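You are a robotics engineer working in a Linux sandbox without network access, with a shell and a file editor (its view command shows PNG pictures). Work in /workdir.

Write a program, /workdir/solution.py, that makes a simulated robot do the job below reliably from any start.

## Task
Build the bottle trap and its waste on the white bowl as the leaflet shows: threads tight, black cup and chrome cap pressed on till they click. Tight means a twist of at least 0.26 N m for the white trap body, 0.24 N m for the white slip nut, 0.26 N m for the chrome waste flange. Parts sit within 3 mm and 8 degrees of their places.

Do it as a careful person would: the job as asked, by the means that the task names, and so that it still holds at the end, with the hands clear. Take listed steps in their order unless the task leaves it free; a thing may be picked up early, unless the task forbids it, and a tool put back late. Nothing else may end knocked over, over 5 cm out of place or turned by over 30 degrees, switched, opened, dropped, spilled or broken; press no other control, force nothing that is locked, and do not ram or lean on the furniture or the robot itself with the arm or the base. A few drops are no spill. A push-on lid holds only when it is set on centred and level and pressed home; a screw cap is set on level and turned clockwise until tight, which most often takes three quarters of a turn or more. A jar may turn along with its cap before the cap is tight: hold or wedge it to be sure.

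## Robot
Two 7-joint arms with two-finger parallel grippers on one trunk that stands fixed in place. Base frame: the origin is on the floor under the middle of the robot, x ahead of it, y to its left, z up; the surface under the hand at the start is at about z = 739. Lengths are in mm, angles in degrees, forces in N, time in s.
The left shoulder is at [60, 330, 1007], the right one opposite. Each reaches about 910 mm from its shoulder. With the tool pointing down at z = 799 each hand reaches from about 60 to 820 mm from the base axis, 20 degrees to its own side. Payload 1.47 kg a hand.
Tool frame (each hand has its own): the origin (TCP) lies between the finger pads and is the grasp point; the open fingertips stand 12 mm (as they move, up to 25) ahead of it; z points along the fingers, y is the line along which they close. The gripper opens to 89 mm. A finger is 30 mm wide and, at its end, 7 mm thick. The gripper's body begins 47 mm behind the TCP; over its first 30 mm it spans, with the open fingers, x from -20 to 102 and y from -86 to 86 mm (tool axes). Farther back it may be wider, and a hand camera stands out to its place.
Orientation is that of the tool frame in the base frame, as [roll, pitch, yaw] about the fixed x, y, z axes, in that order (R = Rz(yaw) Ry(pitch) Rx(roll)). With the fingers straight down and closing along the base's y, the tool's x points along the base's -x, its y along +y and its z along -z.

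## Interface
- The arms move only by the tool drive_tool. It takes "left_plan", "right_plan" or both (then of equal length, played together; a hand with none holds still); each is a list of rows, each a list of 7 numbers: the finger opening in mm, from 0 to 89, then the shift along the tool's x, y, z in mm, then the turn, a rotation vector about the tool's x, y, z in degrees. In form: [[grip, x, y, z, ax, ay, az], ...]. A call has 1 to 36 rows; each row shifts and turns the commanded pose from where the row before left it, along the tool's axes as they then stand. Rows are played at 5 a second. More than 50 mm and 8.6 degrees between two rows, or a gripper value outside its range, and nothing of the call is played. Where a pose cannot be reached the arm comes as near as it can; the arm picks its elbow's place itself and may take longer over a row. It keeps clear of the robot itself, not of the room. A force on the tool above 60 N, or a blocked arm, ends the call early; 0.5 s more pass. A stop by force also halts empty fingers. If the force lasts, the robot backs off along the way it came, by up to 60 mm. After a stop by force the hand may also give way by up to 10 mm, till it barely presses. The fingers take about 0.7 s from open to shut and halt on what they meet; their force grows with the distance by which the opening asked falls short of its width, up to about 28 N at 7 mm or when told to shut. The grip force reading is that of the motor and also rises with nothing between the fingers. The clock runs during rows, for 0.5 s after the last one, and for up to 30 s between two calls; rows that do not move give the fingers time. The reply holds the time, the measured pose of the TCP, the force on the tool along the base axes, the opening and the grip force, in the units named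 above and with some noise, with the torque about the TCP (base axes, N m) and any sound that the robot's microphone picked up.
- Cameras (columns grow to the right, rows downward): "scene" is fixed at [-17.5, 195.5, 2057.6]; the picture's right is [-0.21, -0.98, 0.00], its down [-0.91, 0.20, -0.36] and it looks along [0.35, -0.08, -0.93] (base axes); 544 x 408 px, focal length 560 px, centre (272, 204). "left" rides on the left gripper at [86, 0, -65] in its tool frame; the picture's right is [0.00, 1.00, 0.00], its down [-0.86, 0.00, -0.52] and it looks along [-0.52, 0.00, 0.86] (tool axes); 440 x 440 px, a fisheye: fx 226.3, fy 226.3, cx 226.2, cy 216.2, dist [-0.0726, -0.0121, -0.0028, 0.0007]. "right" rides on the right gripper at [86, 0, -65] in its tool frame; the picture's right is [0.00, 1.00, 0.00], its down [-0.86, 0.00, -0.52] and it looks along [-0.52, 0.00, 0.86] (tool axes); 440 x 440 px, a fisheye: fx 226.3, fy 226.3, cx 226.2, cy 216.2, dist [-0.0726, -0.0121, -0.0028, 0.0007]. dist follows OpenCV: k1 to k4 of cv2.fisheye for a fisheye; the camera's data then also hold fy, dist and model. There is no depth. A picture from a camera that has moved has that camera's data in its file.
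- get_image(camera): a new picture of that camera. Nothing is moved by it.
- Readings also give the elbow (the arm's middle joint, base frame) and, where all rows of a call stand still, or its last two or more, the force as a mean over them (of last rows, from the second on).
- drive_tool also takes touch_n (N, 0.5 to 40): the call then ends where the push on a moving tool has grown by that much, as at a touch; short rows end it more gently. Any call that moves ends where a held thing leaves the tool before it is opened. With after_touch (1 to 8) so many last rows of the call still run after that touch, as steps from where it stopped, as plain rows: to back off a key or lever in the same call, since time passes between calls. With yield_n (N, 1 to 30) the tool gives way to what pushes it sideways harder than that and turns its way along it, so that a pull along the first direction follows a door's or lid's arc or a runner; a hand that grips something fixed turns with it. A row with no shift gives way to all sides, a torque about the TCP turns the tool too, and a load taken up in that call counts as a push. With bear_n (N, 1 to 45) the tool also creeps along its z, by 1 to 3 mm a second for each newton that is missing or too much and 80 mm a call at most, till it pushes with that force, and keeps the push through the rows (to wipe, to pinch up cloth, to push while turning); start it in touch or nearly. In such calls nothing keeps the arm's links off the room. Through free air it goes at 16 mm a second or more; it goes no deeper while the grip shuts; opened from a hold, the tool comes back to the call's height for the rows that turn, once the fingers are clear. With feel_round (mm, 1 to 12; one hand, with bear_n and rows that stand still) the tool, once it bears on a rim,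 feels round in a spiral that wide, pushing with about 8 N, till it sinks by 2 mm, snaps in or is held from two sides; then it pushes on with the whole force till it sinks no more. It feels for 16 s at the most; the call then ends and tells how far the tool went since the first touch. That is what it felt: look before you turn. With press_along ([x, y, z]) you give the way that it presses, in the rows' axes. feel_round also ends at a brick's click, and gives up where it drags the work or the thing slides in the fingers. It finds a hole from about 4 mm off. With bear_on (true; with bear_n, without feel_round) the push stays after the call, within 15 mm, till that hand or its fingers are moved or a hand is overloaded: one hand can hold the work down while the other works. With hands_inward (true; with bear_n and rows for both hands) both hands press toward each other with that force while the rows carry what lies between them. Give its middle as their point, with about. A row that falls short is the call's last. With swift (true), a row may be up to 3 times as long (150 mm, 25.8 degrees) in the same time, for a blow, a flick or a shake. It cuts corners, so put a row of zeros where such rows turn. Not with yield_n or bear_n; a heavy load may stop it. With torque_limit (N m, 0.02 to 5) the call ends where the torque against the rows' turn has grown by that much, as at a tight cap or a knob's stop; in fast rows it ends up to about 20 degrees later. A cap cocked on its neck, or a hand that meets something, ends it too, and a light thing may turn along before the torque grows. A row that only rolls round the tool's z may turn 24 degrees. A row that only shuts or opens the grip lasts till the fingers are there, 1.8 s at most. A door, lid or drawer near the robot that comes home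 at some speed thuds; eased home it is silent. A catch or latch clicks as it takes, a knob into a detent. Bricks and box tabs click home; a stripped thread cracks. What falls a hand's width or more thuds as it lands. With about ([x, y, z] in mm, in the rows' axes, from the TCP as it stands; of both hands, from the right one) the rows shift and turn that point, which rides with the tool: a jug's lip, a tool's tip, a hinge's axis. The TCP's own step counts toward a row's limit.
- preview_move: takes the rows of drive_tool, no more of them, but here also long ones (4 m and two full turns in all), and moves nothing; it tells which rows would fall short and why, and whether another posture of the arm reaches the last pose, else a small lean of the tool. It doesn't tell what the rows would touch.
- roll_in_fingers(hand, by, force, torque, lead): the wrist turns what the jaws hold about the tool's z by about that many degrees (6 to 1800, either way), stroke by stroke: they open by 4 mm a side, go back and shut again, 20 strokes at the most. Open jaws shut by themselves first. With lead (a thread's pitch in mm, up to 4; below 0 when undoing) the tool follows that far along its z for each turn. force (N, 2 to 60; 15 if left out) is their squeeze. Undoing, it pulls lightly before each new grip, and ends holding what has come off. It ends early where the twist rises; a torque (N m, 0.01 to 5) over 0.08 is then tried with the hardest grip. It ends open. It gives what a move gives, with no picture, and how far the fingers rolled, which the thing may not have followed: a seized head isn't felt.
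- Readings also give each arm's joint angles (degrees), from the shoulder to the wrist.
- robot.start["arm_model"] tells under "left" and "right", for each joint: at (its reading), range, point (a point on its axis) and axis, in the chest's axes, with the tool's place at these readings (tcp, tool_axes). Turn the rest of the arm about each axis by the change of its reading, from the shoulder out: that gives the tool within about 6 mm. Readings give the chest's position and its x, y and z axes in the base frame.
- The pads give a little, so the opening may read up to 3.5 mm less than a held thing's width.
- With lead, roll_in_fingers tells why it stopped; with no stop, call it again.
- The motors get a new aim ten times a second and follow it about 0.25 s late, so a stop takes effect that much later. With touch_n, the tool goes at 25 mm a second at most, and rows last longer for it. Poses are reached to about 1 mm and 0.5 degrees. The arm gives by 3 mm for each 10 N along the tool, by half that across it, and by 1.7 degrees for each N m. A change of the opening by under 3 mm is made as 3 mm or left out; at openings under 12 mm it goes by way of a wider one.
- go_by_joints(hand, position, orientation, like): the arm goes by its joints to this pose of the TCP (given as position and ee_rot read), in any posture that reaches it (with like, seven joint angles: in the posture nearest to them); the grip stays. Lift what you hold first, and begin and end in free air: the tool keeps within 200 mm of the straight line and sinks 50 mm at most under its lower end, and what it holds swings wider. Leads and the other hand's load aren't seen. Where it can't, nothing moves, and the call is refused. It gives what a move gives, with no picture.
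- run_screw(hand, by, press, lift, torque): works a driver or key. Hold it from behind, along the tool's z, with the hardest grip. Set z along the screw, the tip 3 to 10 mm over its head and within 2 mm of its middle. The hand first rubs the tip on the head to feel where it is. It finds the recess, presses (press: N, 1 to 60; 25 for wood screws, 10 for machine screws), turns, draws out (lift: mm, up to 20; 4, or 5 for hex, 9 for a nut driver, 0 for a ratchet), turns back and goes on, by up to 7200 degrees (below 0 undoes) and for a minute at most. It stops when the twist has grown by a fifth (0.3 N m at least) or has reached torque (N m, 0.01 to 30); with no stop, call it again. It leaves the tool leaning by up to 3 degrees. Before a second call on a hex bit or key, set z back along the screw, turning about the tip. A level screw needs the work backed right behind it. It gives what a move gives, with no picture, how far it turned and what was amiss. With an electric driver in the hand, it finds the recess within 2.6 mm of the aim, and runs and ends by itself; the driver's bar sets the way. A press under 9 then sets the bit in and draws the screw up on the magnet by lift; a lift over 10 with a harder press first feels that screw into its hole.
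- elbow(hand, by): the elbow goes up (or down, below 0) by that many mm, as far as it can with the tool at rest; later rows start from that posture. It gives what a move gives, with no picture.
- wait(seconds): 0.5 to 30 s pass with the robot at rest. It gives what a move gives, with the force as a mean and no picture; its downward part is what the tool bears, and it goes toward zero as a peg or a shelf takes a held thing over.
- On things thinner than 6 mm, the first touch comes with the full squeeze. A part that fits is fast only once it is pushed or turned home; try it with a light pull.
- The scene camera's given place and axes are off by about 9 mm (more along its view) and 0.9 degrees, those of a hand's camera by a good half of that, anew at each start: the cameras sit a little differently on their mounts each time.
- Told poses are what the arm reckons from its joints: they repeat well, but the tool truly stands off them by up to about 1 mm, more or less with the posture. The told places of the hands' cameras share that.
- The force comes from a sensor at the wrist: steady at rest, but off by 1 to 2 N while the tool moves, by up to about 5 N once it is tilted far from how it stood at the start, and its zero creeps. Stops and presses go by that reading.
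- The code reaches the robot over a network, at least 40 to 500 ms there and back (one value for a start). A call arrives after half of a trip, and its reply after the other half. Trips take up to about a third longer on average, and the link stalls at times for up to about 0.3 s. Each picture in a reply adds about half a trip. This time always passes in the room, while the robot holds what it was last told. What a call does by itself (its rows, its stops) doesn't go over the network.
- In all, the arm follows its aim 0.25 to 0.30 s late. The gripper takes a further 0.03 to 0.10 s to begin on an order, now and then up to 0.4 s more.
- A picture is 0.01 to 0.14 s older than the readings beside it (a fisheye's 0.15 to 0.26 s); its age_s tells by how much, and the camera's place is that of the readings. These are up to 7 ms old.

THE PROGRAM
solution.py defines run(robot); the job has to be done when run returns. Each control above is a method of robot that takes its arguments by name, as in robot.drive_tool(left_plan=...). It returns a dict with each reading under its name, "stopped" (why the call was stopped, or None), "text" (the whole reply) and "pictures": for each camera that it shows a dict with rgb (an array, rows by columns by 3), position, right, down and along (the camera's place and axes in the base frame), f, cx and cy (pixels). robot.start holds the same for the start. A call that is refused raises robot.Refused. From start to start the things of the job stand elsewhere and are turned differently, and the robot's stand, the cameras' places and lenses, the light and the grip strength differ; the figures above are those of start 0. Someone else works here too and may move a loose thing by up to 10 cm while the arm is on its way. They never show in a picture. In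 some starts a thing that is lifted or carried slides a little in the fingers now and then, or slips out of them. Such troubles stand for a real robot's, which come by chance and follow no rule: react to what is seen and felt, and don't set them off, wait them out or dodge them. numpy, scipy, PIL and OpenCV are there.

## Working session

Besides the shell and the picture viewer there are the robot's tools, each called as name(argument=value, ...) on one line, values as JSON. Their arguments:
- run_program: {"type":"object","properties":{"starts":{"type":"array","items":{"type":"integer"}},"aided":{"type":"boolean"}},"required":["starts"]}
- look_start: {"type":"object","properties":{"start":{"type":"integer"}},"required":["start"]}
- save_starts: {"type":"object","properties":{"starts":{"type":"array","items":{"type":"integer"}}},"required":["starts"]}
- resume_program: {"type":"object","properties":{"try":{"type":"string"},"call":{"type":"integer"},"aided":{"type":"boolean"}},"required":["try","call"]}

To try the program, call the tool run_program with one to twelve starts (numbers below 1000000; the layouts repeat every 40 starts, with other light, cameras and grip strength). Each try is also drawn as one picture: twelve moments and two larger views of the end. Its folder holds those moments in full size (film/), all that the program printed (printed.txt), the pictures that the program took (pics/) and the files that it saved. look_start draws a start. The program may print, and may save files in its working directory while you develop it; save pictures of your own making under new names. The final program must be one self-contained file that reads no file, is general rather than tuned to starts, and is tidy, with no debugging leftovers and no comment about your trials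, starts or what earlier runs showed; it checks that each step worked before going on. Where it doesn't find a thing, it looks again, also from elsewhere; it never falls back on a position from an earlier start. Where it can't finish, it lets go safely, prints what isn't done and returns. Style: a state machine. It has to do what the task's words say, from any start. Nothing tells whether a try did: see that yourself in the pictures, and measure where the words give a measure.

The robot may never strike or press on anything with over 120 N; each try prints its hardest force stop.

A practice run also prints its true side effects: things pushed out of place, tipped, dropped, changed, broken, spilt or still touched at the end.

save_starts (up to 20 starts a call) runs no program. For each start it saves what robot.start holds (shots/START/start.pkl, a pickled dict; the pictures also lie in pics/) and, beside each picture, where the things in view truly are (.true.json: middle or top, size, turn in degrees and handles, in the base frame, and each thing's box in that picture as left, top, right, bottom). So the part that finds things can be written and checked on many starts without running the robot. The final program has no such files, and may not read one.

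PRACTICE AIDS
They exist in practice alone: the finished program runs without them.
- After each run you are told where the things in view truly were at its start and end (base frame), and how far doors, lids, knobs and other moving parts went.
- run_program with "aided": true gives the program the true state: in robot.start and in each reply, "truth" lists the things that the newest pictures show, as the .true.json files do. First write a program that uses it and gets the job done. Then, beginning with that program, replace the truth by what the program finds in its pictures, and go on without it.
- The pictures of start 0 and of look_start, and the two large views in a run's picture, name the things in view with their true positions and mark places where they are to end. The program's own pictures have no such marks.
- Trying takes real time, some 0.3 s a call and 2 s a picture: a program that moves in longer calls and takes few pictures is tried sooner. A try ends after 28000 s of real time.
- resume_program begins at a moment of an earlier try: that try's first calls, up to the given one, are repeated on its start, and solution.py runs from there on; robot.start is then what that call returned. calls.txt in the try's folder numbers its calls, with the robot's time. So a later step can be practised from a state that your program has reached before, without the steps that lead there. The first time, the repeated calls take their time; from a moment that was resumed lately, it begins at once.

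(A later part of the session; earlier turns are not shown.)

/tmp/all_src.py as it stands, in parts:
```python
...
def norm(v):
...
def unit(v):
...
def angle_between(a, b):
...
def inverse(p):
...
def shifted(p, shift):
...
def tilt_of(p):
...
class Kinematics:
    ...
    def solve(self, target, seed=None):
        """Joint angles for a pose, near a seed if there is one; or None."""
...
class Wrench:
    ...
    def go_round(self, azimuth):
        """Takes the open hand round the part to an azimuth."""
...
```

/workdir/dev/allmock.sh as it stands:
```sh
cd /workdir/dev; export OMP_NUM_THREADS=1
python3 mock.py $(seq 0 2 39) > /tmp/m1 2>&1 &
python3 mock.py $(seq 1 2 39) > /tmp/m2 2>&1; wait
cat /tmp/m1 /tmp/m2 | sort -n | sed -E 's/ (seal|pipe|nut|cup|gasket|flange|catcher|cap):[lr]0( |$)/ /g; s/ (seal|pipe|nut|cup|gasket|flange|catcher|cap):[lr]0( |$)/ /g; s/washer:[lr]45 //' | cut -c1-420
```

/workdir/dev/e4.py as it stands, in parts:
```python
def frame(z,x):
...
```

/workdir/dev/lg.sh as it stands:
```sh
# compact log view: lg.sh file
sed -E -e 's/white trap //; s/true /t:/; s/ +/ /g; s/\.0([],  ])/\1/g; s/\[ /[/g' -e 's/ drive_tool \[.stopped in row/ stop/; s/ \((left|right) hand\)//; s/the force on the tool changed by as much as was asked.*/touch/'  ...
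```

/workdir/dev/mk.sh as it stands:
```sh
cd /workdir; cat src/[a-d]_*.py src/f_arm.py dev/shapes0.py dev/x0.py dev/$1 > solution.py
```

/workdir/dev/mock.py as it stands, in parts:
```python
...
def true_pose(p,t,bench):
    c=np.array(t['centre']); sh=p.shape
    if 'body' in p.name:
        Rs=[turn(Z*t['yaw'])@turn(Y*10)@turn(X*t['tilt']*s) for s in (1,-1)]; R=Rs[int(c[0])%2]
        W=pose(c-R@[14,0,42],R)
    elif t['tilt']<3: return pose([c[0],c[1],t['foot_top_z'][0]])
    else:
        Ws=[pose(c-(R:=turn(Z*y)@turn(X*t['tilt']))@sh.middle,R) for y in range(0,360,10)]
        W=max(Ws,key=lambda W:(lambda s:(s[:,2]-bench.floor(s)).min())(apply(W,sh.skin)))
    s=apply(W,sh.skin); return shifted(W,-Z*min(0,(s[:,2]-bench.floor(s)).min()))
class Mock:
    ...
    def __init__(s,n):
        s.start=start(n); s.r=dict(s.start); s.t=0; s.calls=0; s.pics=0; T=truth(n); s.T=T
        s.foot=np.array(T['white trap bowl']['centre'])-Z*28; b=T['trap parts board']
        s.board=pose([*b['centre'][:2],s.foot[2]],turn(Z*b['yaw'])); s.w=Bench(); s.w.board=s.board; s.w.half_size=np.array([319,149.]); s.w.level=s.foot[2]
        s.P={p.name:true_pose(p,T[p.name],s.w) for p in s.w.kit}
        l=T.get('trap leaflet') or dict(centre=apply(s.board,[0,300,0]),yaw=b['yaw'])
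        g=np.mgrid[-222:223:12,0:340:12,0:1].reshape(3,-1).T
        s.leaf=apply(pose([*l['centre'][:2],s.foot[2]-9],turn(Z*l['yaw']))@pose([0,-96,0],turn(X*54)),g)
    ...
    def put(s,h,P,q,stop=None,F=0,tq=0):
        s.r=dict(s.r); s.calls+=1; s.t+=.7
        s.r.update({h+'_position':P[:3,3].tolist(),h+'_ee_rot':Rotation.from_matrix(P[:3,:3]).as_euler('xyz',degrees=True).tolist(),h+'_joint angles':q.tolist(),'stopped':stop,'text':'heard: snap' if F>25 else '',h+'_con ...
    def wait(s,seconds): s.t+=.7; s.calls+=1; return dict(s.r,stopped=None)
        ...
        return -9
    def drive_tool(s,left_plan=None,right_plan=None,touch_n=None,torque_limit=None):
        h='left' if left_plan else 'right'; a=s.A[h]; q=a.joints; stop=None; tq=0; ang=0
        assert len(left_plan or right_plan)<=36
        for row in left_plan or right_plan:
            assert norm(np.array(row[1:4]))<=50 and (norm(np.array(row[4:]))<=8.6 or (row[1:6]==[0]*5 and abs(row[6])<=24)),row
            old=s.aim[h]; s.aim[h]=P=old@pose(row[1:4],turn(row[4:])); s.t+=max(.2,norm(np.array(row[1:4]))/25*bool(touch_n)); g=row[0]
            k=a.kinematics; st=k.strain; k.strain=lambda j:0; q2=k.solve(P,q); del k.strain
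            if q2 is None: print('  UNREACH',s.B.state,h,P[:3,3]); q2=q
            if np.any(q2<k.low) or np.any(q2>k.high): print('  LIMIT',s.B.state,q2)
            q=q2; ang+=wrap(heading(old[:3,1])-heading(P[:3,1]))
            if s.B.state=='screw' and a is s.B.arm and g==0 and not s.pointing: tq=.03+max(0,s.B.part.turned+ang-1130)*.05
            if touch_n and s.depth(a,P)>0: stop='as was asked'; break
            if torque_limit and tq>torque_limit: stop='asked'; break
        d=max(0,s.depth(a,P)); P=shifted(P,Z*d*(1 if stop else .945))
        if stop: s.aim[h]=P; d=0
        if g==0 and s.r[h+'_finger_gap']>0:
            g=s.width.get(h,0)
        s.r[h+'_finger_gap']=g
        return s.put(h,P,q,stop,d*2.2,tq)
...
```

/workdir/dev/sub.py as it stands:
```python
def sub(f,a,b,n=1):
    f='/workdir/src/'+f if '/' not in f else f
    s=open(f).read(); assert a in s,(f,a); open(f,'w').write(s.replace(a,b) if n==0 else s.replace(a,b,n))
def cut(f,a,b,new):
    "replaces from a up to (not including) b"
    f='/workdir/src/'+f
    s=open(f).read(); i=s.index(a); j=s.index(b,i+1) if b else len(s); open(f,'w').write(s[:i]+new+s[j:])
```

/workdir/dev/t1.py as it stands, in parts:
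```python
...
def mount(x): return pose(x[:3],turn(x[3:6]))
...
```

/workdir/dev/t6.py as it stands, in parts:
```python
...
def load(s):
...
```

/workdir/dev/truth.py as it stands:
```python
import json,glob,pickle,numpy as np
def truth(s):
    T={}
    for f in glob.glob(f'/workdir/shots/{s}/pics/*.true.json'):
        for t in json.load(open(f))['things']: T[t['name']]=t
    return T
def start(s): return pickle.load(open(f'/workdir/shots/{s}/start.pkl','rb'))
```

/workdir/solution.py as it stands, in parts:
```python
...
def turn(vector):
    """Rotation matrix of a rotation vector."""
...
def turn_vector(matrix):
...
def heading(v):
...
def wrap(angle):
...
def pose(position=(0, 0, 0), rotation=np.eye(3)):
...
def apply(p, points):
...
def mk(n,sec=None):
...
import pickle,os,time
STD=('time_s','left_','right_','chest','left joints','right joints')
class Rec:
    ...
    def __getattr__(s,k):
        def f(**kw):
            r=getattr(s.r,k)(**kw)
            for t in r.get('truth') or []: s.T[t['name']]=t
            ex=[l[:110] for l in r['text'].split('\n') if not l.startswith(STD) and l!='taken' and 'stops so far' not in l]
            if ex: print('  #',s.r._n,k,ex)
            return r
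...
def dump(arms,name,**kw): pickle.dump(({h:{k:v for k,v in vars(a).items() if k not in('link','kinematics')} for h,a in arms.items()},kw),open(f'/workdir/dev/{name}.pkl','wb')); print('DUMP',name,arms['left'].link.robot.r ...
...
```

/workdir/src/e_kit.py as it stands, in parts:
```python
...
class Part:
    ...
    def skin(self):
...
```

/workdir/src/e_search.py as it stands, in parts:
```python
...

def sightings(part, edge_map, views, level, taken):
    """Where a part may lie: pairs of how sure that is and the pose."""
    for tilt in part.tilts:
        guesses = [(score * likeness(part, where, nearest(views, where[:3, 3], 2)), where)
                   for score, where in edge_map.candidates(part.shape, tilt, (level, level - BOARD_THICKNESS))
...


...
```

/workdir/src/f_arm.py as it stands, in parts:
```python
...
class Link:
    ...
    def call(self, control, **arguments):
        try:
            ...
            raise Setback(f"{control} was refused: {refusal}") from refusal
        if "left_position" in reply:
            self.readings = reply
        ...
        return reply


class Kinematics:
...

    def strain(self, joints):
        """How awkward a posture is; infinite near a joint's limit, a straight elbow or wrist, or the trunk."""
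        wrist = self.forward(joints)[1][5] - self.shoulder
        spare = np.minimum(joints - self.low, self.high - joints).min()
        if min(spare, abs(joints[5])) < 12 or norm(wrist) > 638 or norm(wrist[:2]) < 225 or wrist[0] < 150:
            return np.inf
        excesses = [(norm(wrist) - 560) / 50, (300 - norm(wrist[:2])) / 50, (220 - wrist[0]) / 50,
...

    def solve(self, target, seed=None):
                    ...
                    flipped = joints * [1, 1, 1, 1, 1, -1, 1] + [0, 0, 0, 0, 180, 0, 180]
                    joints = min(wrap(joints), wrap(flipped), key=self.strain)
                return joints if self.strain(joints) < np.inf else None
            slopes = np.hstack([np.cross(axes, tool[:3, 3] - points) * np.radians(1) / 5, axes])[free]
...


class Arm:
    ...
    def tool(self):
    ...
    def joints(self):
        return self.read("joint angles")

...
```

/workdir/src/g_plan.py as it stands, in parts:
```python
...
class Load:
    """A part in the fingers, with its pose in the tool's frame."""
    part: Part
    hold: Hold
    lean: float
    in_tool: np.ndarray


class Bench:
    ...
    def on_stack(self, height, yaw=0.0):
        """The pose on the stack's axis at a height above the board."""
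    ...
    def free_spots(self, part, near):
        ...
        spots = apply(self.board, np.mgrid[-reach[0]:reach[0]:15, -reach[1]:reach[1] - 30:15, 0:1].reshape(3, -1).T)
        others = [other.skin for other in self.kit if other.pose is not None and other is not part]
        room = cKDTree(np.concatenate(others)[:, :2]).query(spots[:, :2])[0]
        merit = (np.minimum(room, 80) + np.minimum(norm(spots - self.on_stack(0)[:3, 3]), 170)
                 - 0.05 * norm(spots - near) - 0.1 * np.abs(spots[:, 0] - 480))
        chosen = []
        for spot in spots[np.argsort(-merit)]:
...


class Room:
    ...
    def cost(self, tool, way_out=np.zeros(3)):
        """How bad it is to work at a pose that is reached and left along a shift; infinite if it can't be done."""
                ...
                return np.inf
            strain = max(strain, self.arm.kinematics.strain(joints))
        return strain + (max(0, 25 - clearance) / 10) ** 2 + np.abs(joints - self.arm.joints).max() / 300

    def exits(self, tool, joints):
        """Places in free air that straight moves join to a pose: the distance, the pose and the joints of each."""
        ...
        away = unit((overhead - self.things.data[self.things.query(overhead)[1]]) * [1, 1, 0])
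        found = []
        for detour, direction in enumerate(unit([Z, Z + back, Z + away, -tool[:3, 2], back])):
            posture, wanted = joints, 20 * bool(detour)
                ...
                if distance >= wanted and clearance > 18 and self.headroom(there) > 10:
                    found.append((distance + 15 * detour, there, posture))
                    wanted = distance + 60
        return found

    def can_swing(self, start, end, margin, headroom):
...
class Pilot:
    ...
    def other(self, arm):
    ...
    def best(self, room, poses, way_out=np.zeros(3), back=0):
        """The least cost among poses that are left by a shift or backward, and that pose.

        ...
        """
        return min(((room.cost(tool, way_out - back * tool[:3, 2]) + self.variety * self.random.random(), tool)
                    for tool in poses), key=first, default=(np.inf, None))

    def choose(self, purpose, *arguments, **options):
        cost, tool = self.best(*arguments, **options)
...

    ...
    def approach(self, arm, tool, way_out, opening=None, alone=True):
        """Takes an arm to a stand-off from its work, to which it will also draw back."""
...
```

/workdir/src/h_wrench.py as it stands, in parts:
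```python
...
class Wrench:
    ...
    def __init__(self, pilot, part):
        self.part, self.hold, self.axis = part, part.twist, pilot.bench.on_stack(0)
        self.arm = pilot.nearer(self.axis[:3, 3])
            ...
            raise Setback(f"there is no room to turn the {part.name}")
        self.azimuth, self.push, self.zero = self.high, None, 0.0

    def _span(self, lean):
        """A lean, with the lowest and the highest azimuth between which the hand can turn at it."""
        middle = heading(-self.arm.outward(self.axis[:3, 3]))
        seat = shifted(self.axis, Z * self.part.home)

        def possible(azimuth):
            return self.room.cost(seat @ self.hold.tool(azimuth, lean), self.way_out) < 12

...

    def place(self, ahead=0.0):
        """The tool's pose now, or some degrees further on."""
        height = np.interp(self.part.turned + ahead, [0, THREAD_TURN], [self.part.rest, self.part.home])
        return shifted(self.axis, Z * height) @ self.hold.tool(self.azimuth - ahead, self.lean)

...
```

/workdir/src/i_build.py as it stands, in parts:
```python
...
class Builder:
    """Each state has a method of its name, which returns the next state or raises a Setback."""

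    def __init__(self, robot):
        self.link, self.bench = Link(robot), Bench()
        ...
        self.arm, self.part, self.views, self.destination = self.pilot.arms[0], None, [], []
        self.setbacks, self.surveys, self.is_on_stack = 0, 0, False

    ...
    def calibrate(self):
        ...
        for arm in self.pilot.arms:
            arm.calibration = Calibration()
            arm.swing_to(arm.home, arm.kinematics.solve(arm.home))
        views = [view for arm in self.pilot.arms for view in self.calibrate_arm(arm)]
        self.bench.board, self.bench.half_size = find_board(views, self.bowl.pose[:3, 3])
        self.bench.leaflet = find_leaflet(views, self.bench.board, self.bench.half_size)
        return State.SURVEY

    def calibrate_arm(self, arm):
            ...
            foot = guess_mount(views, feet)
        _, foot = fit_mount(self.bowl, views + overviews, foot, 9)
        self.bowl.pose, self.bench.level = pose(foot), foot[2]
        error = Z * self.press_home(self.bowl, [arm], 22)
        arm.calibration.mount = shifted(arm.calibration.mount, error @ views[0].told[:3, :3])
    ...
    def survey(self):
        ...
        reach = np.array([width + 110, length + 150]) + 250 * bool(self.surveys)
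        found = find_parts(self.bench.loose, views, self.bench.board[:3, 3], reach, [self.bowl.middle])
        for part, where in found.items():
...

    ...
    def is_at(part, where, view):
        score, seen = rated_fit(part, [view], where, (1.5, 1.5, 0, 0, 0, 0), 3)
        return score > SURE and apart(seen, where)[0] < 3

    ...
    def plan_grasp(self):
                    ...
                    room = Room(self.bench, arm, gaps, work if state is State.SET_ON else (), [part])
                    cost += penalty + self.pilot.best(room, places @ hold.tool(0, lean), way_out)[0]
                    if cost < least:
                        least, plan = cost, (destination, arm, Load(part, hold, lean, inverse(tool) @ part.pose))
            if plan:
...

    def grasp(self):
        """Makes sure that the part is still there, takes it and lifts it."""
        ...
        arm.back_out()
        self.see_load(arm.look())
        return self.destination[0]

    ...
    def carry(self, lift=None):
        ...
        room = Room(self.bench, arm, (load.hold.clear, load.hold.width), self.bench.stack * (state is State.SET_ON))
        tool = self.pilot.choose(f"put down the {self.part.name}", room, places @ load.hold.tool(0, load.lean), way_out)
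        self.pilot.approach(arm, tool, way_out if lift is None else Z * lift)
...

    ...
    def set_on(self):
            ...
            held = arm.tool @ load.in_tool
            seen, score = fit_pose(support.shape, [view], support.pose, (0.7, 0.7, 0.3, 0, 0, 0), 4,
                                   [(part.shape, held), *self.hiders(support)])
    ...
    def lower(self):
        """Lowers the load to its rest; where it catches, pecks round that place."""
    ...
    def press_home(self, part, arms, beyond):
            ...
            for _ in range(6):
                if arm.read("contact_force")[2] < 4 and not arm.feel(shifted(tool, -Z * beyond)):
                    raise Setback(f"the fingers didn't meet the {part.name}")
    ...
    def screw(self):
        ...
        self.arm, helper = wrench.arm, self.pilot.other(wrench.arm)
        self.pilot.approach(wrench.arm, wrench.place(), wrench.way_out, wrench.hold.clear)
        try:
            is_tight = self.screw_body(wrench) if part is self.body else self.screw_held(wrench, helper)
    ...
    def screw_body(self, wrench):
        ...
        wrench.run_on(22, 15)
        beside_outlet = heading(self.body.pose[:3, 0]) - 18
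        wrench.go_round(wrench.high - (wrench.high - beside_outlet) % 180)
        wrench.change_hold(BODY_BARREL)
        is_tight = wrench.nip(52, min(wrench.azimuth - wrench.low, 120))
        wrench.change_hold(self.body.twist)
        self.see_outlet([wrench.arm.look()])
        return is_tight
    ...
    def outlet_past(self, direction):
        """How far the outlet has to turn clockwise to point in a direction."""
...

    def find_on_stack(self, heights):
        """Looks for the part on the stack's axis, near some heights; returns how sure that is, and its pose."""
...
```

```bash
cd /workdir/dev && export OMP_NUM_THREADS=1; python3 - <<'E'
from sub import *
f='i_build.py'
sub('g_plan.py','''    """A part in the fingers, with its pose in the tool's frame."""
    part: Part
    hold: Hold
    lean: float
    in_tool: np.ndarray
''','''    """A part in the fingers."""
    part: Part
    hold: Hold
    grasp: np.ndarray    # the tool's pose on the part, as planned
    in_tool: np.ndarray  # the part's pose on the tool, as measured
''')
sub(f,'''                    cost += penalty + self.pilot.best(room, places @ hold.tool(0, lean), way_out)[0]
''','''                    grasp = hold.tool(90, lean) if part.shape.is_round else inverse(part.pose) @ tool
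                    cost += penalty + self.pilot.best(room, places @ grasp, way_out)[0]
''')
sub(f,'Load(part, hold, lean, inverse','Load(part, hold, grasp, inverse')
sub(f,'load.hold.tool(0, load.lean)','load.grasp',0)
sub('f_arm.py','def strain(self, joints):','def strain(self, joints, margin=0):')
sub('f_arm.py','''        spare = np.minimum(joints - self.low, self.high - joints).min()
        if min(spare, abs(joints[5])) < 12 or norm(wrist) > 638 or norm(wrist[:2]) < 225 or wrist[0] < 150:
''','''        spare = min(*joints - self.low, *self.high - joints, abs(joints[5]))
        if min(spare - 8, 642 - norm(wrist), norm(wrist[:2]) - 220, wrist[0] - 146) < margin:
''')
sub('g_plan.py','self.arm.kinematics.strain(joints))','self.arm.kinematics.strain(joints, 4))')
f='h_wrench.py'
sub(f,'''        self.azimuth, self.push, self.zero = self.high, None, 0.0
''','''        self.azimuth, self.push, self.zero = self.high, None, 0.0
        pilot.approach(self.arm, self.seat @ self.hold.tool(self.azimuth, self.lean), self.way_out, self.hold.clear)
''')
sub(f,'''        seat = shifted(self.axis, Z * self.part.home)
''','')
sub(f,'self.room.cost(seat @','self.room.cost(self.seat @')
sub(f,'self.part, self.hold, self.axis = part, part.twist, pilot.bench.on_stack(0)','self.part, self.hold, self.seat = part, part.twist, pilot.bench.on_stack(part.home)')
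sub(f,'''[self.part.rest, self.part.home])
        return shifted(self.axis,''','''[self.part.rest - self.part.home, 0])
        return shifted(self.seat,''')
sub(f,'self.axis','self.seat',0)
sub('i_build.py','''        self.pilot.approach(wrench.arm, wrench.place(), wrench.way_out, wrench.hold.clear)
''','')
sub('/workdir/dev/mock.py',"l.lean,","angle_between(l.grasp[:3,2],-Z)*np.sign(l.grasp[2,0])+.01,")
E
for n in 13 36 ; do python3 mock.py -v $n 2>/dev/null | grep -m1 -A34 -E "ROUTE" | grep -vE "cpu|\^\^" | cut -c1-200 | head -22; done
```

```text
ROUTE grasp from [ 359.93  440.11 1087.1 ] [-20.11 -30.65   0.   125.56   0.01  85.1   -0.12] clear 30.0 foot [512. -36. 754.]
    start 0 [ 359.93  440.11 1087.1 ] [-20.11 -30.65   0.   125.56   0.01  85.1   -0.12]
    start 60 [ 359.93  440.11 1147.1 ] [-20.11 -28.13   0.   113.72   0.01  94.42  -0.12]
    start 120 [ 359.93  440.11 1207.1 ] [-20.11 -23.79   0.    99.89   0.01 103.9   -0.12]
    start 180 [ 359.93  440.11 1267.1 ] [-20.11 -17.24   0.    82.98   0.01 114.26  -0.12]
    start 240 [ 359.93  440.11 1327.1 ] [-20.11  -6.54   0.    59.12   0.01 127.42  -0.12]
    start 35 [ 346.66  435.24 1101.24] [-20.11 -32.94   0.   124.78   0.01  88.17  -0.12]
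    start 50 [ 348.57  448.53 1101.24] [-22.28 -31.67   0.   123.92   0.01  87.75  -2.29]
    start 65 [ 359.93  440.11 1107.1 ] [-20.11 -30.01   0.   121.79   0.01  88.22  -0.12]
ROUTE set_on from [286.65 -30.   823.48] [ 61.59   2.52   0.   142.93 -29.    29.99  41.27] clear 30.0 foot [512. -36. 754.]
    end 40 [512.  -36.  892.7] [39.02 25.25  0.   95.79  0.01 58.96 24.01]
    end 100 [512.  -36.  952.7] [39.02 22.29  0.   90.1   0.01 67.61 24.01]
    end 160 [ 512.   -36.  1012.7] [39.02 21.17  0.   81.89  0.01 76.95 24.01]
    end 220 [ 512.   -36.  1072.7] [39.02 22.4   0.   70.27  0.01 87.34 24.01]
    end 280 [ 512.   -36.  1132.7] [ 39.01  27.7    0.    52.02   0.01 100.27  24.01]
    end 75 [479.03  -9.3  895.13] [ 39.02  17.25   0.   107.13   0.01  55.63  24.01]
    end 135 [446.06  17.4  937.55] [ 39.02   6.78   0.   113.79   0.01  59.43  24.01]
    end 195 [413.09  44.1  979.98] [ 39.02  -3.26   0.   118.49   0.01  64.78  24.01]
ROUTE set_down from [286.65 -30.   823.48] [ 61.59   2.52   0.   142.93 -29.    29.99  41.27] clear 30.0 foot [512. -36. 754.]
    end 80 [441.42 150.22 908.7 ] [ 25.26  -4.86   0.   132.54   0.01  52.33  25.25]
    end 140 [441.42 150.22 968.7 ] [ 25.26  -8.95   0.   126.42   0.01  62.54  25.25]
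    end 200 [ 441.42  150.22 1028.7 ] [ 25.26 -10.93   0.   118.46   0.01  72.47  25.25]
```

```bash
cd /workdir/dev && export OMP_NUM_THREADS=1; python3 - <<'E'
from sub import *
f='g_plan.py'
sub(f,'''        found = []
        for detour, direction in enumerate(unit([Z, Z + back, Z + away, -tool[:3, 2], back])):''','''        for detour, direction in enumerate(unit([Z, Z + back, Z + away, -tool[:3, 2], Z - back, back])):''')
sub(f,'''                    found.append((distance + 15 * detour, there, posture))
                    wanted = distance + 60
        return found
''','''                    yield distance + 15 * detour, there, posture
                    wanted = distance + 60
''')
cut(f,'        return min(((room.cost(tool, way_out - back','    def choose','''        options = [(room.cost(tool, way_out - back * tool[:3, 2]) + self.variety * self.random.random(), tool)
                   for tool in poses]
        for cost, tool in sorted(options, key=first):
            stand_off = shifted(tool, way_out - back * tool[:3, 2])
            joints = room.arm.kinematics.solve(stand_off) if cost < np.inf else None
            if joints is not None and any(room.exits(stand_off, joints)):
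                return cost, tool
        return np.inf, None

''')
sub(f,'''        merit = (np.minimum(room, 80) + np.minimum(norm(spots - self.on_stack(0)[:3, 3]), 170)
                 - 0.05 * norm(spots - near) - 0.1 * np.abs(spots[:, 0] - 480))
''','''        bulky = [other.middle for other in others if other in self.stack or not other.shape.is_round]
        merit = (np.minimum(room, 80) + np.minimum(cKDTree(bulky).query(spots)[0], 180)
                 - 0.05 * norm(spots - near) - 0.1 * np.abs(spots[:, 0] - 480))
''')
sub(f,'''        others = [other.skin for other in self.kit if other.pose is not None and other is not part]
        room = cKDTree(np.concatenate(others)[:, :2])''','''        others = [other for other in self.kit if other.pose is not None and other is not part]
        room = cKDTree(np.concatenate([other.skin[:, :2] for other in others]))''')
E
timeout 580 bash allmock.sh | grep -v UNREACH | tail -50; grep -c UNREACH /tmp/m1 /tmp/m2
```

```text
/tmp/m1:0
/tmp/m2:14
```

```bash
cd /workdir/dev; pgrep -fa mock.py | cut -c1-60; cat /tmp/m1 /tmp/m2 | grep -E "^[0-9]" | sort -n | sed -E 's/ (seal|pipe|nut|cup|gasket|flange|catcher|cap):[lr]0( |$)/ /g; s/ (seal|pipe|nut|cup|gasket|flange|catcher|cap):[lr]0( |$)/ /g; s/washer:[lr]45 //' | cut -c1-320; grep -A1 -E "UNREACH|LIMIT" /tmp/m1 /tmp/m2| cut -c1-100 | awk 'NR%6==1' | head
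```

```text
0 OK cpu 26 t 939 calls 631 pics 95 body:l75 nut:l10 catcher:l0 
1 OK cpu 23 t 940 calls 636 pics 95 body:l-85 cup:l10 cap:l0
2 OK cpu 38 t 993 calls 660 pics 99 body:l75 pipe:l10 nut:l10 cup:r-119* cup:r86 flange:r10 catcher:l20 cap:l20
3 OK cpu 35 t 1009 calls 664 pics 95 body:l100 pipe:l20 nut:l10 cup:r45 gasket:r45 flange:l20 catcher:l30 cap:l20
4 OK cpu 23 t 922 calls 625 pics 95 body:l75 flange:r0 
5 OK cpu 22 t 921 calls 632 pics 95 body:l75 flange:l0 
6 OK cpu 38 t 993 calls 658 pics 95 body:l86 pipe:r20 nut:r20 cup:r20 gasket:l45 flange:l20 catcher:l20 cap:l20
7 OK cpu 28 t 968 calls 641 pics 95 body:l-85 cup:l-9 cap:l10
8 OK cpu 27 t 971 calls 660 pics 99 pipe:l0* body:l-85 flange:l0 
9 OK cpu 34 t 954 calls 649 pics 99 pipe:r0* body:r-85 flange:r-19 catcher:l10 
10 OK cpu 23 t 931 calls 633 pics 95 body:l75 flange:l0 
11 OK cpu 35 t 952 calls 633 pics 95 body:l100 pipe:r10 nut:r10 cup:r10 flange:r10 catcher:r10 cap:r10
12 OK cpu 36 t 975 calls 652 pics 99 pipe:r0* body:l75 gasket:l45 
13 OK cpu 28 t 966 calls 646 pics 95 body:l-85 flange:l0 
14 OK cpu 40 t 946 calls 628 pics 95 body:r-74 pipe:r10 nut:l10 cup:l10 flange:r10 catcher:r10 cap:r10
15 OK cpu 28 t 949 calls 644 pics 99 body:l115* body:r-74 cup:l20 cap:l0
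16 OK cpu 33 t 938 calls 626 pics 95 body:l75 flange:r0 catcher:l10 
17 OK cpu 36 t 985 calls 657 pics 99 seal:r45 pipe:r0* body:l75 cup:r-9 catcher:l10 
18 OK cpu 31 t 982 calls 661 pics 99 pipe:r0* body:l-85 pipe:l10 flange:r0 
19 OK cpu 29 t 976 calls 665 pics 99 pipe:l0* body:l-85 cup:l-9 catcher:l20 cap:l10
20 OK cpu 34 t 966 calls 657 pics 99 pipe:r0* body:l75 cup:l-9 catcher:l10 
21 OK cpu 33 t 946 calls 637 pics 95 body:l75 nut:l-9 cup:l-19 cap:l0
22 OK cpu 36 t 945 calls 633 pics 95 body:l75 nut:l-9 cup:r-19 cap:r0
23 OK cpu 28 t 963 calls 650 pics 99 pipe:r0* body:r-74 flange:r0 
24 OK cpu 51 t 1091 calls 727 pics 103 pipe:r0* body:l115* body:l86 pipe:r20 nut:l20 cup:r20 gasket:r45 flange:r20 catcher:r20 cap:r20
25 OK cpu 31 t 969 calls 657 pics 99 pipe:r0* body:l60 flange:r0 
26 OK cpu 32 t 946 calls 630 pics 95 body:l75 pipe:r10 cup:r10 flange:r10 catcher:r10 cap:r10
27 OK cpu 32 t 947 calls 637 pics 95 body:l86 flange:r0 catcher:l10 
28 OK cpu 44 t 1039 calls 685 pics 95 body:r-59 pipe:l20 nut:r10 cup:l20 gasket:r45 flange:r20 catcher:r20 cap:r20
29 OK cpu 34 t 962 calls 642 pics 95 body:l86 pipe:l-19 nut:l-9 catcher:l0 
30 OK cpu 27 t 938 calls 631 pics 95 body:r-59 cup:l10 cap:r0
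31 OK cpu 44 t 1018 calls 674 pics 99 seal:l45 pipe:r10* body:l75 pipe:r20 nut:r10 cup:r10 gasket:r45 flange:r20 catcher:r20 cap:r20
32 OK cpu 35 t 949 calls 634 pics 95 body:l-85 nut:r30 gasket:r45 catcher:l10 
33 OK cpu 29 t 931 calls 627 pics 95 body:l86 pipe:r-9 flange:l10 catcher:r-19 
35 OK cpu 44 t 1337 calls 857 pics 116 body:l-44 !screw(body): the white trap body doesn't get tight pipe:l20 nut:l20 cup:r-44 gasket:l45 flange:l20 catcher:l30 cap:r30
/tmp/m2:  UNREACH set_on right [494.27 -48.31 937.81]
/tmp/m2:  LIMIT set_on [  31.29   11.49    0.    126.95  194.7     3.54 -193.79]
/tmp/m2:  LIMIT set_on [  31.88   14.19    0.    127.49  192.      6.3  -190.61]
/tmp/m2:  LIMIT set_on [  31.52   12.23    0.    127.13  193.65    4.47 -192.57]
/tmp/m2:  UNREACH recover left [686.41  32.45 934.27]
/tmp/m2:  UNREACH recover left [686.76  32.29 920.56]
/tmp/m2-35 OK cpu 44 t 1337 calls 857 pics 116 seal:l0 body:l-44 !screw(body): the white trap body d
```

```bash
cd /workdir/dev && export OMP_NUM_THREADS=1; python3 - <<'E'
from sub import *
sub('f_arm.py','''                    joints = min(wrap(joints), wrap(flipped), key=self.strain)
                return joints if self.strain(joints) < np.inf else None''','''                    seed = joints = min(wrap(joints), wrap(flipped), key=self.strain)
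                return joints if self.strain(joints) < np.inf and np.abs(joints - seed).max() < 30 else None''')
sub('i_build.py','''        beside_outlet = heading(self.body.pose[:3, 0]) - 18
        wrench.go_round(wrench.high - (wrench.high - beside_outlet) % 180)
''','''        shortfall = -self.outlet_past(wrench.high + 18) % 180
        if wrench.high - shortfall < wrench.low + 70:
            wrench.turn(180 - shortfall)
            shortfall = 0
        wrench.go_round(wrench.high - shortfall)
''')
E
cat > wrap.py <<'E'


# ================= DEV WRAPPER =================
import os,re,sys,time,pickle,traceback
np.set_printoptions(precision=1,suppress=True,linewidth=200)
_STD=('time_s','left_','right_','chest','left joints','right joints')
class Stop(Exception): pass
class Rec:
    def __init__(s,robot):
        s.r=robot; s.Refused=robot.Refused; s.start=robot.start; s.T={}; s.n=0; s.t=0; s.t0=time.time()
        for t in robot.start.get('truth') or []: s.T[t['name']]=t
    def __getattr__(s,k):
        def f(**kw):
            if time.time()-s.t0>REAL_LIMIT: raise Stop('real time')
            r=getattr(s.r,k)(**kw); s.n+=1; s.t=r.get('time_s',s.t)
            for t in r.get('truth') or []: s.T[t['name']]=t
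            ex=[l[:100] for l in r['text'].split('\n') if not l.startswith(_STD) and l!='taken' and 'stops so far' not in l]
            h=kw.get('hand') or ('left' if 'left_plan' in kw else 'right' if 'right_plan' in kw else None)
            if h:
                rows=kw.get(h+'_plan'); g=lambda w:np.array(r[h+'_'+w]); fr=sys._getframe(2); names=[]
                while fr and len(names)<2:
                    if fr.f_code.co_name not in('play','move','_swing','swing_to','w','feel','<lambda>'): names.append(fr.f_code.co_name)
                    fr=fr.f_back
                print('    .',s.n,'%.0fs'%s.t,h[0],'<'.join(names),len(rows) if rows else 'J',g('position'),'F',g('contact_force'),'Tz %.2f'%g('wrist_torque')[2],'g',r[h+'_finger_gap'],'' if rows else 'dq%.0f'%np.abs(g('joint angles')-kw['like']).max(),'j3=%.0f'%g('joint angles')[2],*[e.replace('the force on the tool changed by as much as was asked','TOUCH').split(';')[0] for e in ex])
            elif ex and k!='wait' or any('heard' in e for e in ex): print('    .',s.n,k,ex)
            return r
        return f
def _short(p): return p.name.split()[-1] if p else '-'
def run(robot):
    out=sys.stdout; sys.stdout=open('log.txt','w',buffering=1); rec=Rec(robot); B=Builder(rec); notes=[]; shots=[]; G=globals()
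    def tru(p,W=None):
        t=rec.T.get(p.name); b=rec.T.get('white trap bowl')
        if not t: return ''
        s='true '+str(t['centre'])+' z%.0f yaw%.0f t%d'%(t['foot_top_z'][0]-B.bench.level,t['yaw'],t['tilt'])
        if W is not None: s+=' err '+str(apply(W,p.shape.middle+X*14*(p is B.body))-t['centre'])+' t%.1f yaw%.0f'%(tilt_of(W),heading(W[:3,0]))
        if p in(B.body,B.nut) and b: s+=' bowl yaw%.0f t%d body yaw%.0f'%(b['yaw'],b['tilt'],rec.T[B.body.name]['yaw'])
        return s
    def spy(owner,name,say):
        f=owner[name] if isinstance(owner,dict) else getattr(owner,name)
        def w(*a,**k):
            r=f(*a,**k); say(r,*a); return r
        owner.__setitem__(name,w) if isinstance(owner,dict) else setattr(owner,name,w)
    def look(v,a):
        shots.append(dict(n=rec.n,state=B.state,part=B.part and B.part.name,arm=a.name,rgb=v.rgb.astype(np.uint8),view={k:x for k,x in vars(v).items() if k not in('rgb','calibration')},cal=vars(a.calibration),T=dict(rec.T),gap=a.gap,load=a.load and a.load.in_tool.copy(),poses={p.name:None if p.pose is None else p.pose.copy() for p in B.bench.kit},level=B.bench.level))
    spy(Arm,'look',look)
    def fit(r,p,*a):
        fr=sys._getframe(2); c=fr.f_code.co_name
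        if c=='<genexpr>': c=fr.f_back.f_code.co_name
        if c in('see_load','is_at','find_on_stack','see_outlet'): print('   fit',c,_short(p),'%.2f'%r[0],'moved',r[1][:3,3]-a[1][:3,3],tru(p,r[1]))
    spy(G,'rated_fit',fit)
    spy(G,'refine',lambda r,p,*a:sys._getframe(2).f_code.co_name!='sightings' and print('   refine',_short(p),'%.2f'%r[0],tru(p,r[1])))
    spy(G,'fit_pose',lambda r,sh,v,g,*a:sys._getframe(2).f_code.co_name in('set_on','see_stack') and print('   support %.2f'%r[1],r[0][:3,3]-g[:3,3],tru(B.bench.highest,r[0])))
    spy(G,'fit_mount',lambda r,b,v,*a:print('   mount %.2f'%r[0],v[0].calibration.mount[:3,3],turn_vector(v[0].calibration.mount),tru(b,pose(r[1]))))
    spy(G,'find_board',lambda r,*a:print('   board',r[0][:3,3],heading(r[0][:3,0]),r[1],rec.T.get('trap parts board')))
    spy(G,'find_leaflet',lambda r,*a:print('   leaflet',r.mean(0),heading(r[-1]-r[28]),norm(r[-1]-r[28]),rec.T.get('trap leaflet')))
    spy(G,'find_parts',lambda r,parts,*a:[print('   found' if p in r else '   MISSING',_short(p),tru(p,r.get(p)) or p in r and (r[p][:3,3],tilt_of(r[p]))) for p in parts])
    spy(Wrench,'__init__',lambda r,w,*a:print('   wrench',w.arm.name,w.lean,w.low,w.high))
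    spy(Wrench,'twist',lambda r,w:print('   twist %.2f turned %.0f'%(r,w.part.turned)))
    spy(B,'press_home',lambda r,p,*a:print('   pressed',_short(p),'%.1f'%(r-p.home),'clicks',B.link.clicks))
    for st in State:
        def w(name=st.name.lower(),f=getattr(B,st.name.lower())):
            B.state=name; print('==',name,_short(B.part),rec.n,'%.0fs'%rec.t,'real %.0f'%(time.time()-rec.t0))
            if name=='choose' and len(B.bench.stack)>=STOP_AT: raise Stop('stop at')
            try: r=f()
            except Setback as e:
                notes.append(f'{name}({_short(B.part)})@{rec.n}: {e}'[:150])
                if len(notes)>=DEV_SETBACKS: print(e); raise Stop('setbacks')
                raise
            if name=='grasp' and B.arm.load: l=B.arm.load; print('   load',B.arm.name,'lean %.0f'%(angle_between(l.grasp[:3,2],-Z)*np.sign(l.grasp[2,0])),r)
            return r
        setattr(B,st.name.lower(),w)
    end='END'
    try: B.run()
    except Stop as e: end=str(e)
    except Exception: traceback.print_exc(file=sys.stdout); end='CRASH '+traceback.format_exc()[-300:]
    pickle.dump(shots,open('shots.pkl','wb'))
    msg=f'{end} built {len(B.bench.stack)-1} t={rec.t:.0f} real={time.time()-rec.t0:.0f} '+' | '.join(notes); print('RESULT',msg); sys.stdout=out; print(msg)
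E
cat > mk.sh <<'E'
# mk.sh STOP_AT DEV_SETBACKS REAL_LIMIT  (no args: the clean program)
cd /workdir; cat src/*.py > solution.py
if [ -n "$1" ]; then cat dev/wrap.py >> solution.py; echo "STOP_AT,DEV_SETBACKS,REAL_LIMIT=$1,$2,$3" >> solution.py; fi
python3 -m py_compile solution.py && rm -rf __pycache__
E
bash mk.sh 3 3 900; python3 mock.py 17 35 2>&1 | cut -c1-300 | tail
```

```text
17 OK cpu 35 t 987 calls 659 pics 99 seal:r45 pipe:r0* body:l75 pipe:r0 washer:r45 nut:r0 cup:r-9 gasket:r0 flange:r0 catcher:l10 cap:r0
35 OK cpu 41 t 1098 calls 718 pics 95 seal:l0 body:l-44 pipe:l20 washer:l45 nut:l30 cup:r-44 gasket:l45 flange:l20 catcher:l30 cap:r30
```

run_program(starts=[1,3,13,24], aided=true)

```text
start 1: the program ran to its end; ended at 278 s after 162 calls; force stops 0; side effects: tr body is still touched; picture: runs/020_start1/film.png
truly, at the start (base frame, mm): green bowl seal middle [415.0, 185.0, 751.0], turned 149.0 degrees; grey inlet pipe middle [513.0, 217.0, 794.0], turned -176.0 degrees; blue cone washer middle [379.0, 317.0, 751.0], turned 69.0 degrees; yellow basin gasket middle [626.0, -175.0, 752.0], turned 158.0 degrees; teal hair catcher middle [486.0, -105.0, 768.0], turned 87.0 degrees; white trap body middle [489.0, 410.0, 769.0], turned 95.0 degrees; white slip nut middle [439.0, 82.0, 756.0], turned 150.0 degrees; black waste cup middle [485.0, -221.0, 769.0], turned -11.0 degrees; chrome waste flange middle [387.0, -44.0, 762.0], turned -13.0 degrees; chrome waste cap middle [387.0, -199.0, 756.0], turned 79.0 degrees; white trap bowl middle [536.0, 88.0, 774.0], turned -89.0 degrees; trap parts board middle [491.0, 88.0, 750.0], turned -89.0 degrees; trap leaflet middle [816.0, 55.0, 870.0], turned -82.0 degrees
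truly, at the end (base frame, mm): green bowl seal middle [536.0, 89.0, 801.0], turned 180.0 degrees; grey inlet pipe middle [513.0, 217.0, 794.0], turned -176.0 degrees; blue cone washer middle [379.0, 317.0, 751.0], turned 69.0 degrees; yellow basin gasket middle [626.0, -175.0, 752.0], turned 158.0 degrees; teal hair catcher middle [486.0, -105.0, 768.0], turned 87.0 degrees; white trap body middle [624.0, 394.0, 966.0], turned 79.0 degrees; white slip nut middle [439.0, 82.0, 756.0], turned 150.0 degrees; black waste cup middle [485.0, -221.0, 769.0], turned -11.0 degrees; chrome waste flange middle [387.0, -44.0, 762.0], turned -13.0 degrees; chrome waste cap middle [387.0, -199.0, 756.0], turned 79.0 degrees; white trap bowl middle [536.0, 88.0, 774.0], turned -89.0 degrees; trap leaflet middle [816.0, 55.0, 870.0], turned -82.0 degrees; trap parts board middle [491.0, 88.0, 750.0], turned -89.0 degrees
setbacks built 1 t=277 real=290 survey(-)@102: the yellow basin gasket isn't to be seen | set_on(body)@160: go_by_joints was refused: it found no way there; nothing moved | set_down(body)@160: go_by_joints was refused: it found no way there; nothing moved

start 3: the program ran to its end; ended at 270 s after 161 calls; force stops 0; side effects: tr body is still touched; picture: runs/020_start3/film.png
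truly, at the start (base frame, mm): green bowl seal middle [464.0, 68.0, 754.0], turned -171.0 degrees; grey inlet pipe middle [691.0, 184.0, 799.0], turned -83.0 degrees; blue cone washer middle [691.0, 265.0, 756.0], turned 22.0 degrees; yellow basin gasket middle [513.0, -148.0, 757.0], turned 73.0 degrees; teal hair catcher middle [627.0, -225.0, 774.0], turned -175.0 degrees; white trap body middle [694.0, 417.0, 770.0], turned 144.0 degrees; white slip nut middle [505.0, 173.0, 762.0], turned -76.0 degrees; black waste cup middle [742.0, -4.0, 775.0], turned -12.0 degrees; chrome waste flange middle [540.0, -56.0, 768.0], turned 0.0 degrees; chrome waste cap middle [650.0, -118.0, 761.0], turned -87.0 degrees; trap parts board middle [626.0, 60.0, 755.0], turned -83.0 degrees; white trap bowl middle [670.0, 65.0, 780.0], turned -83.0 degrees
truly, at the end (base frame, mm): green bowl seal middle [669.0, 66.0, 806.0], turned -98.0 degrees; grey inlet pipe middle [691.0, 184.0, 799.0], turned -83.0 degrees; blue cone washer middle [691.0, 265.0, 756.0], turned 22.0 degrees; yellow basin gasket middle [513.0, -148.0, 757.0], turned 73.0 degrees; teal hair catcher middle [627.0, -225.0, 774.0], turned -175.0 degrees; white trap body middle [694.0, 416.0, 817.0], turned 144.0 degrees; white slip nut middle [505.0, 173.0, 762.0], turned -76.0 degrees; black waste cup middle [742.0, -4.0, 775.0], turned -12.0 degrees; chrome waste flange middle [540.0, -56.0, 768.0], turned 0.0 degrees; chrome waste cap middle [650.0, -118.0, 761.0], turned -87.0 degrees; white trap bowl middle [670.0, 66.0, 780.0], turned -83.0 degrees; trap parts board middle [626.0, 60.0, 755.0], turned -83.0 degrees; trap leaflet middle [911.0, 71.0, 875.0], turned -84.0 degrees
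setbacks built 1 t=270 real=288 grasp(body)@161: the white trap body isn't seen in the fingers | set_down(body)@161: there is no way to put down the white trap body | set_down(body)@161: there is no way to put down the white trap body

start 13: the program ran to its end; ended at 473 s after 248 calls; force stops 0; side effects: none; picture: runs/020_start13/film.png
truly, at the start (base frame, mm): green bowl seal middle [306.0, -30.0, 756.0], turned 108.0 degrees; grey inlet pipe middle [365.0, 77.0, 802.0], turned -71.0 degrees; blue cone washer middle [534.0, 114.0, 759.0], turned -103.0 degrees; yellow basin gasket middle [325.0, -286.0, 759.0], turned 164.0 degrees; teal hair catcher middle [478.0, -230.0, 776.0], turned 127.0 degrees; white trap body middle [578.0, 269.0, 778.0], turned -119.0 degrees; white slip nut middle [394.0, -45.0, 764.0], turned 77.0 degrees; black waste cup middle [582.0, -159.0, 777.0], turned -43.0 degrees; chrome waste flange middle [387.0, -151.0, 770.0], turned -88.0 degrees; chrome waste cap middle [468.0, -322.0, 763.0], turned -137.0 degrees; white trap bowl middle [512.0, -36.0, 782.0], turned -88.0 degrees; trap parts board middle [467.0, -38.0, 758.0], turned -88.0 degrees
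truly, at the end (base frame, mm): green bowl seal middle [512.0, -36.0, 809.0], turned -58.0 degrees; grey inlet pipe middle [366.0, 77.0, 802.0], turned -71.0 degrees; blue cone washer middle [535.0, 114.0, 759.0], turned -103.0 degrees; yellow basin gasket middle [324.0, -286.0, 759.0], turned 164.0 degrees; teal hair catcher middle [478.0, -230.0, 776.0], turned 127.0 degrees; white trap body middle [518.0, -23.0, 840.0], turned 64.0 degrees; white slip nut middle [394.0, -45.0, 764.0], turned 77.0 degrees; black waste cup middle [583.0, -159.0, 777.0], turned -43.0 degrees; chrome waste flange middle [387.0, -151.0, 770.0], turned -88.0 degrees; chrome waste cap middle [468.0, -322.0, 763.0], turned -137.0 degrees; white trap bowl middle [512.0, -35.0, 782.0], turned 61.0 degrees; trap parts board middle [467.0, -38.0, 758.0], turned -88.0 degrees; trap leaflet middle [787.0, -43.0, 878.0], turned -79.0 degrees
stop at built 2 t=473 real=637

start 24: the program ran to its end; ended at 274 s after 168 calls; force stops 0; side effects: none; picture: runs/020_start24/film.png
truly, at the start (base frame, mm): green bowl seal middle [537.0, 66.0, 763.0], turned -4.0 degrees; grey inlet pipe middle [585.0, -59.0, 806.0], turned -166.0 degrees; blue cone washer middle [621.0, 247.0, 763.0], turned 111.0 degrees; yellow basin gasket middle [754.0, -309.0, 764.0], turned -89.0 degrees; teal hair catcher middle [552.0, -150.0, 780.0], turned -16.0 degrees; white trap body middle [768.0, 262.0, 776.0], turned 28.0 degrees; white slip nut middle [458.0, -115.0, 765.0], turned -161.0 degrees; black waste cup middle [695.0, -206.0, 781.0], turned 96.0 degrees; chrome waste flange middle [594.0, -298.0, 774.0], turned -167.0 degrees; chrome waste cap middle [600.0, -220.0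, 768.0], turned 93.0 degrees; trap parts board middle [613.0, -25.0, 762.0], turned -85.0 degrees; white trap bowl middle [658.0, -22.0, 786.0], turned -85.0 degrees
truly, at the end (base frame, mm): green bowl seal middle [658.0, -22.0, 813.0], turned -33.0 degrees; grey inlet pipe middle [511.0, 83.0, 806.0], turned -167.0 degrees; blue cone washer middle [621.0, 247.0, 763.0], turned 111.0 degrees; yellow basin gasket middle [754.0, -309.0, 764.0], turned -89.0 degrees; teal hair catcher middle [552.0, -150.0, 780.0], turned -16.0 degrees; white trap body middle [768.0, 262.0, 776.0], turned 28.0 degrees; white slip nut middle [458.0, -115.0, 765.0], turned -161.0 degrees; black waste cup middle [695.0, -206.0, 781.0], turned 96.0 degrees; chrome waste flange middle [594.0, -298.0, 774.0], turned -167.0 degrees; chrome waste cap middle [600.0, -220.0, 768.0], turned 93.0 degrees; trap parts board middle [613.0, -25.0, 762.0], turned -85.0 degrees; white trap bowl middle [658.0, -22.0, 786.0], turned -85.0 degrees; trap leaflet middle [913.0, -7.0, 882.0], turned -85.0 degrees
setbacks built 1 t=274 real=292 locate(body)@168: there is no way to take the white trap body | locate(body)@168: there is no way to take the white trap body | locate(body)@168: there is no way to take the white trap body
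```

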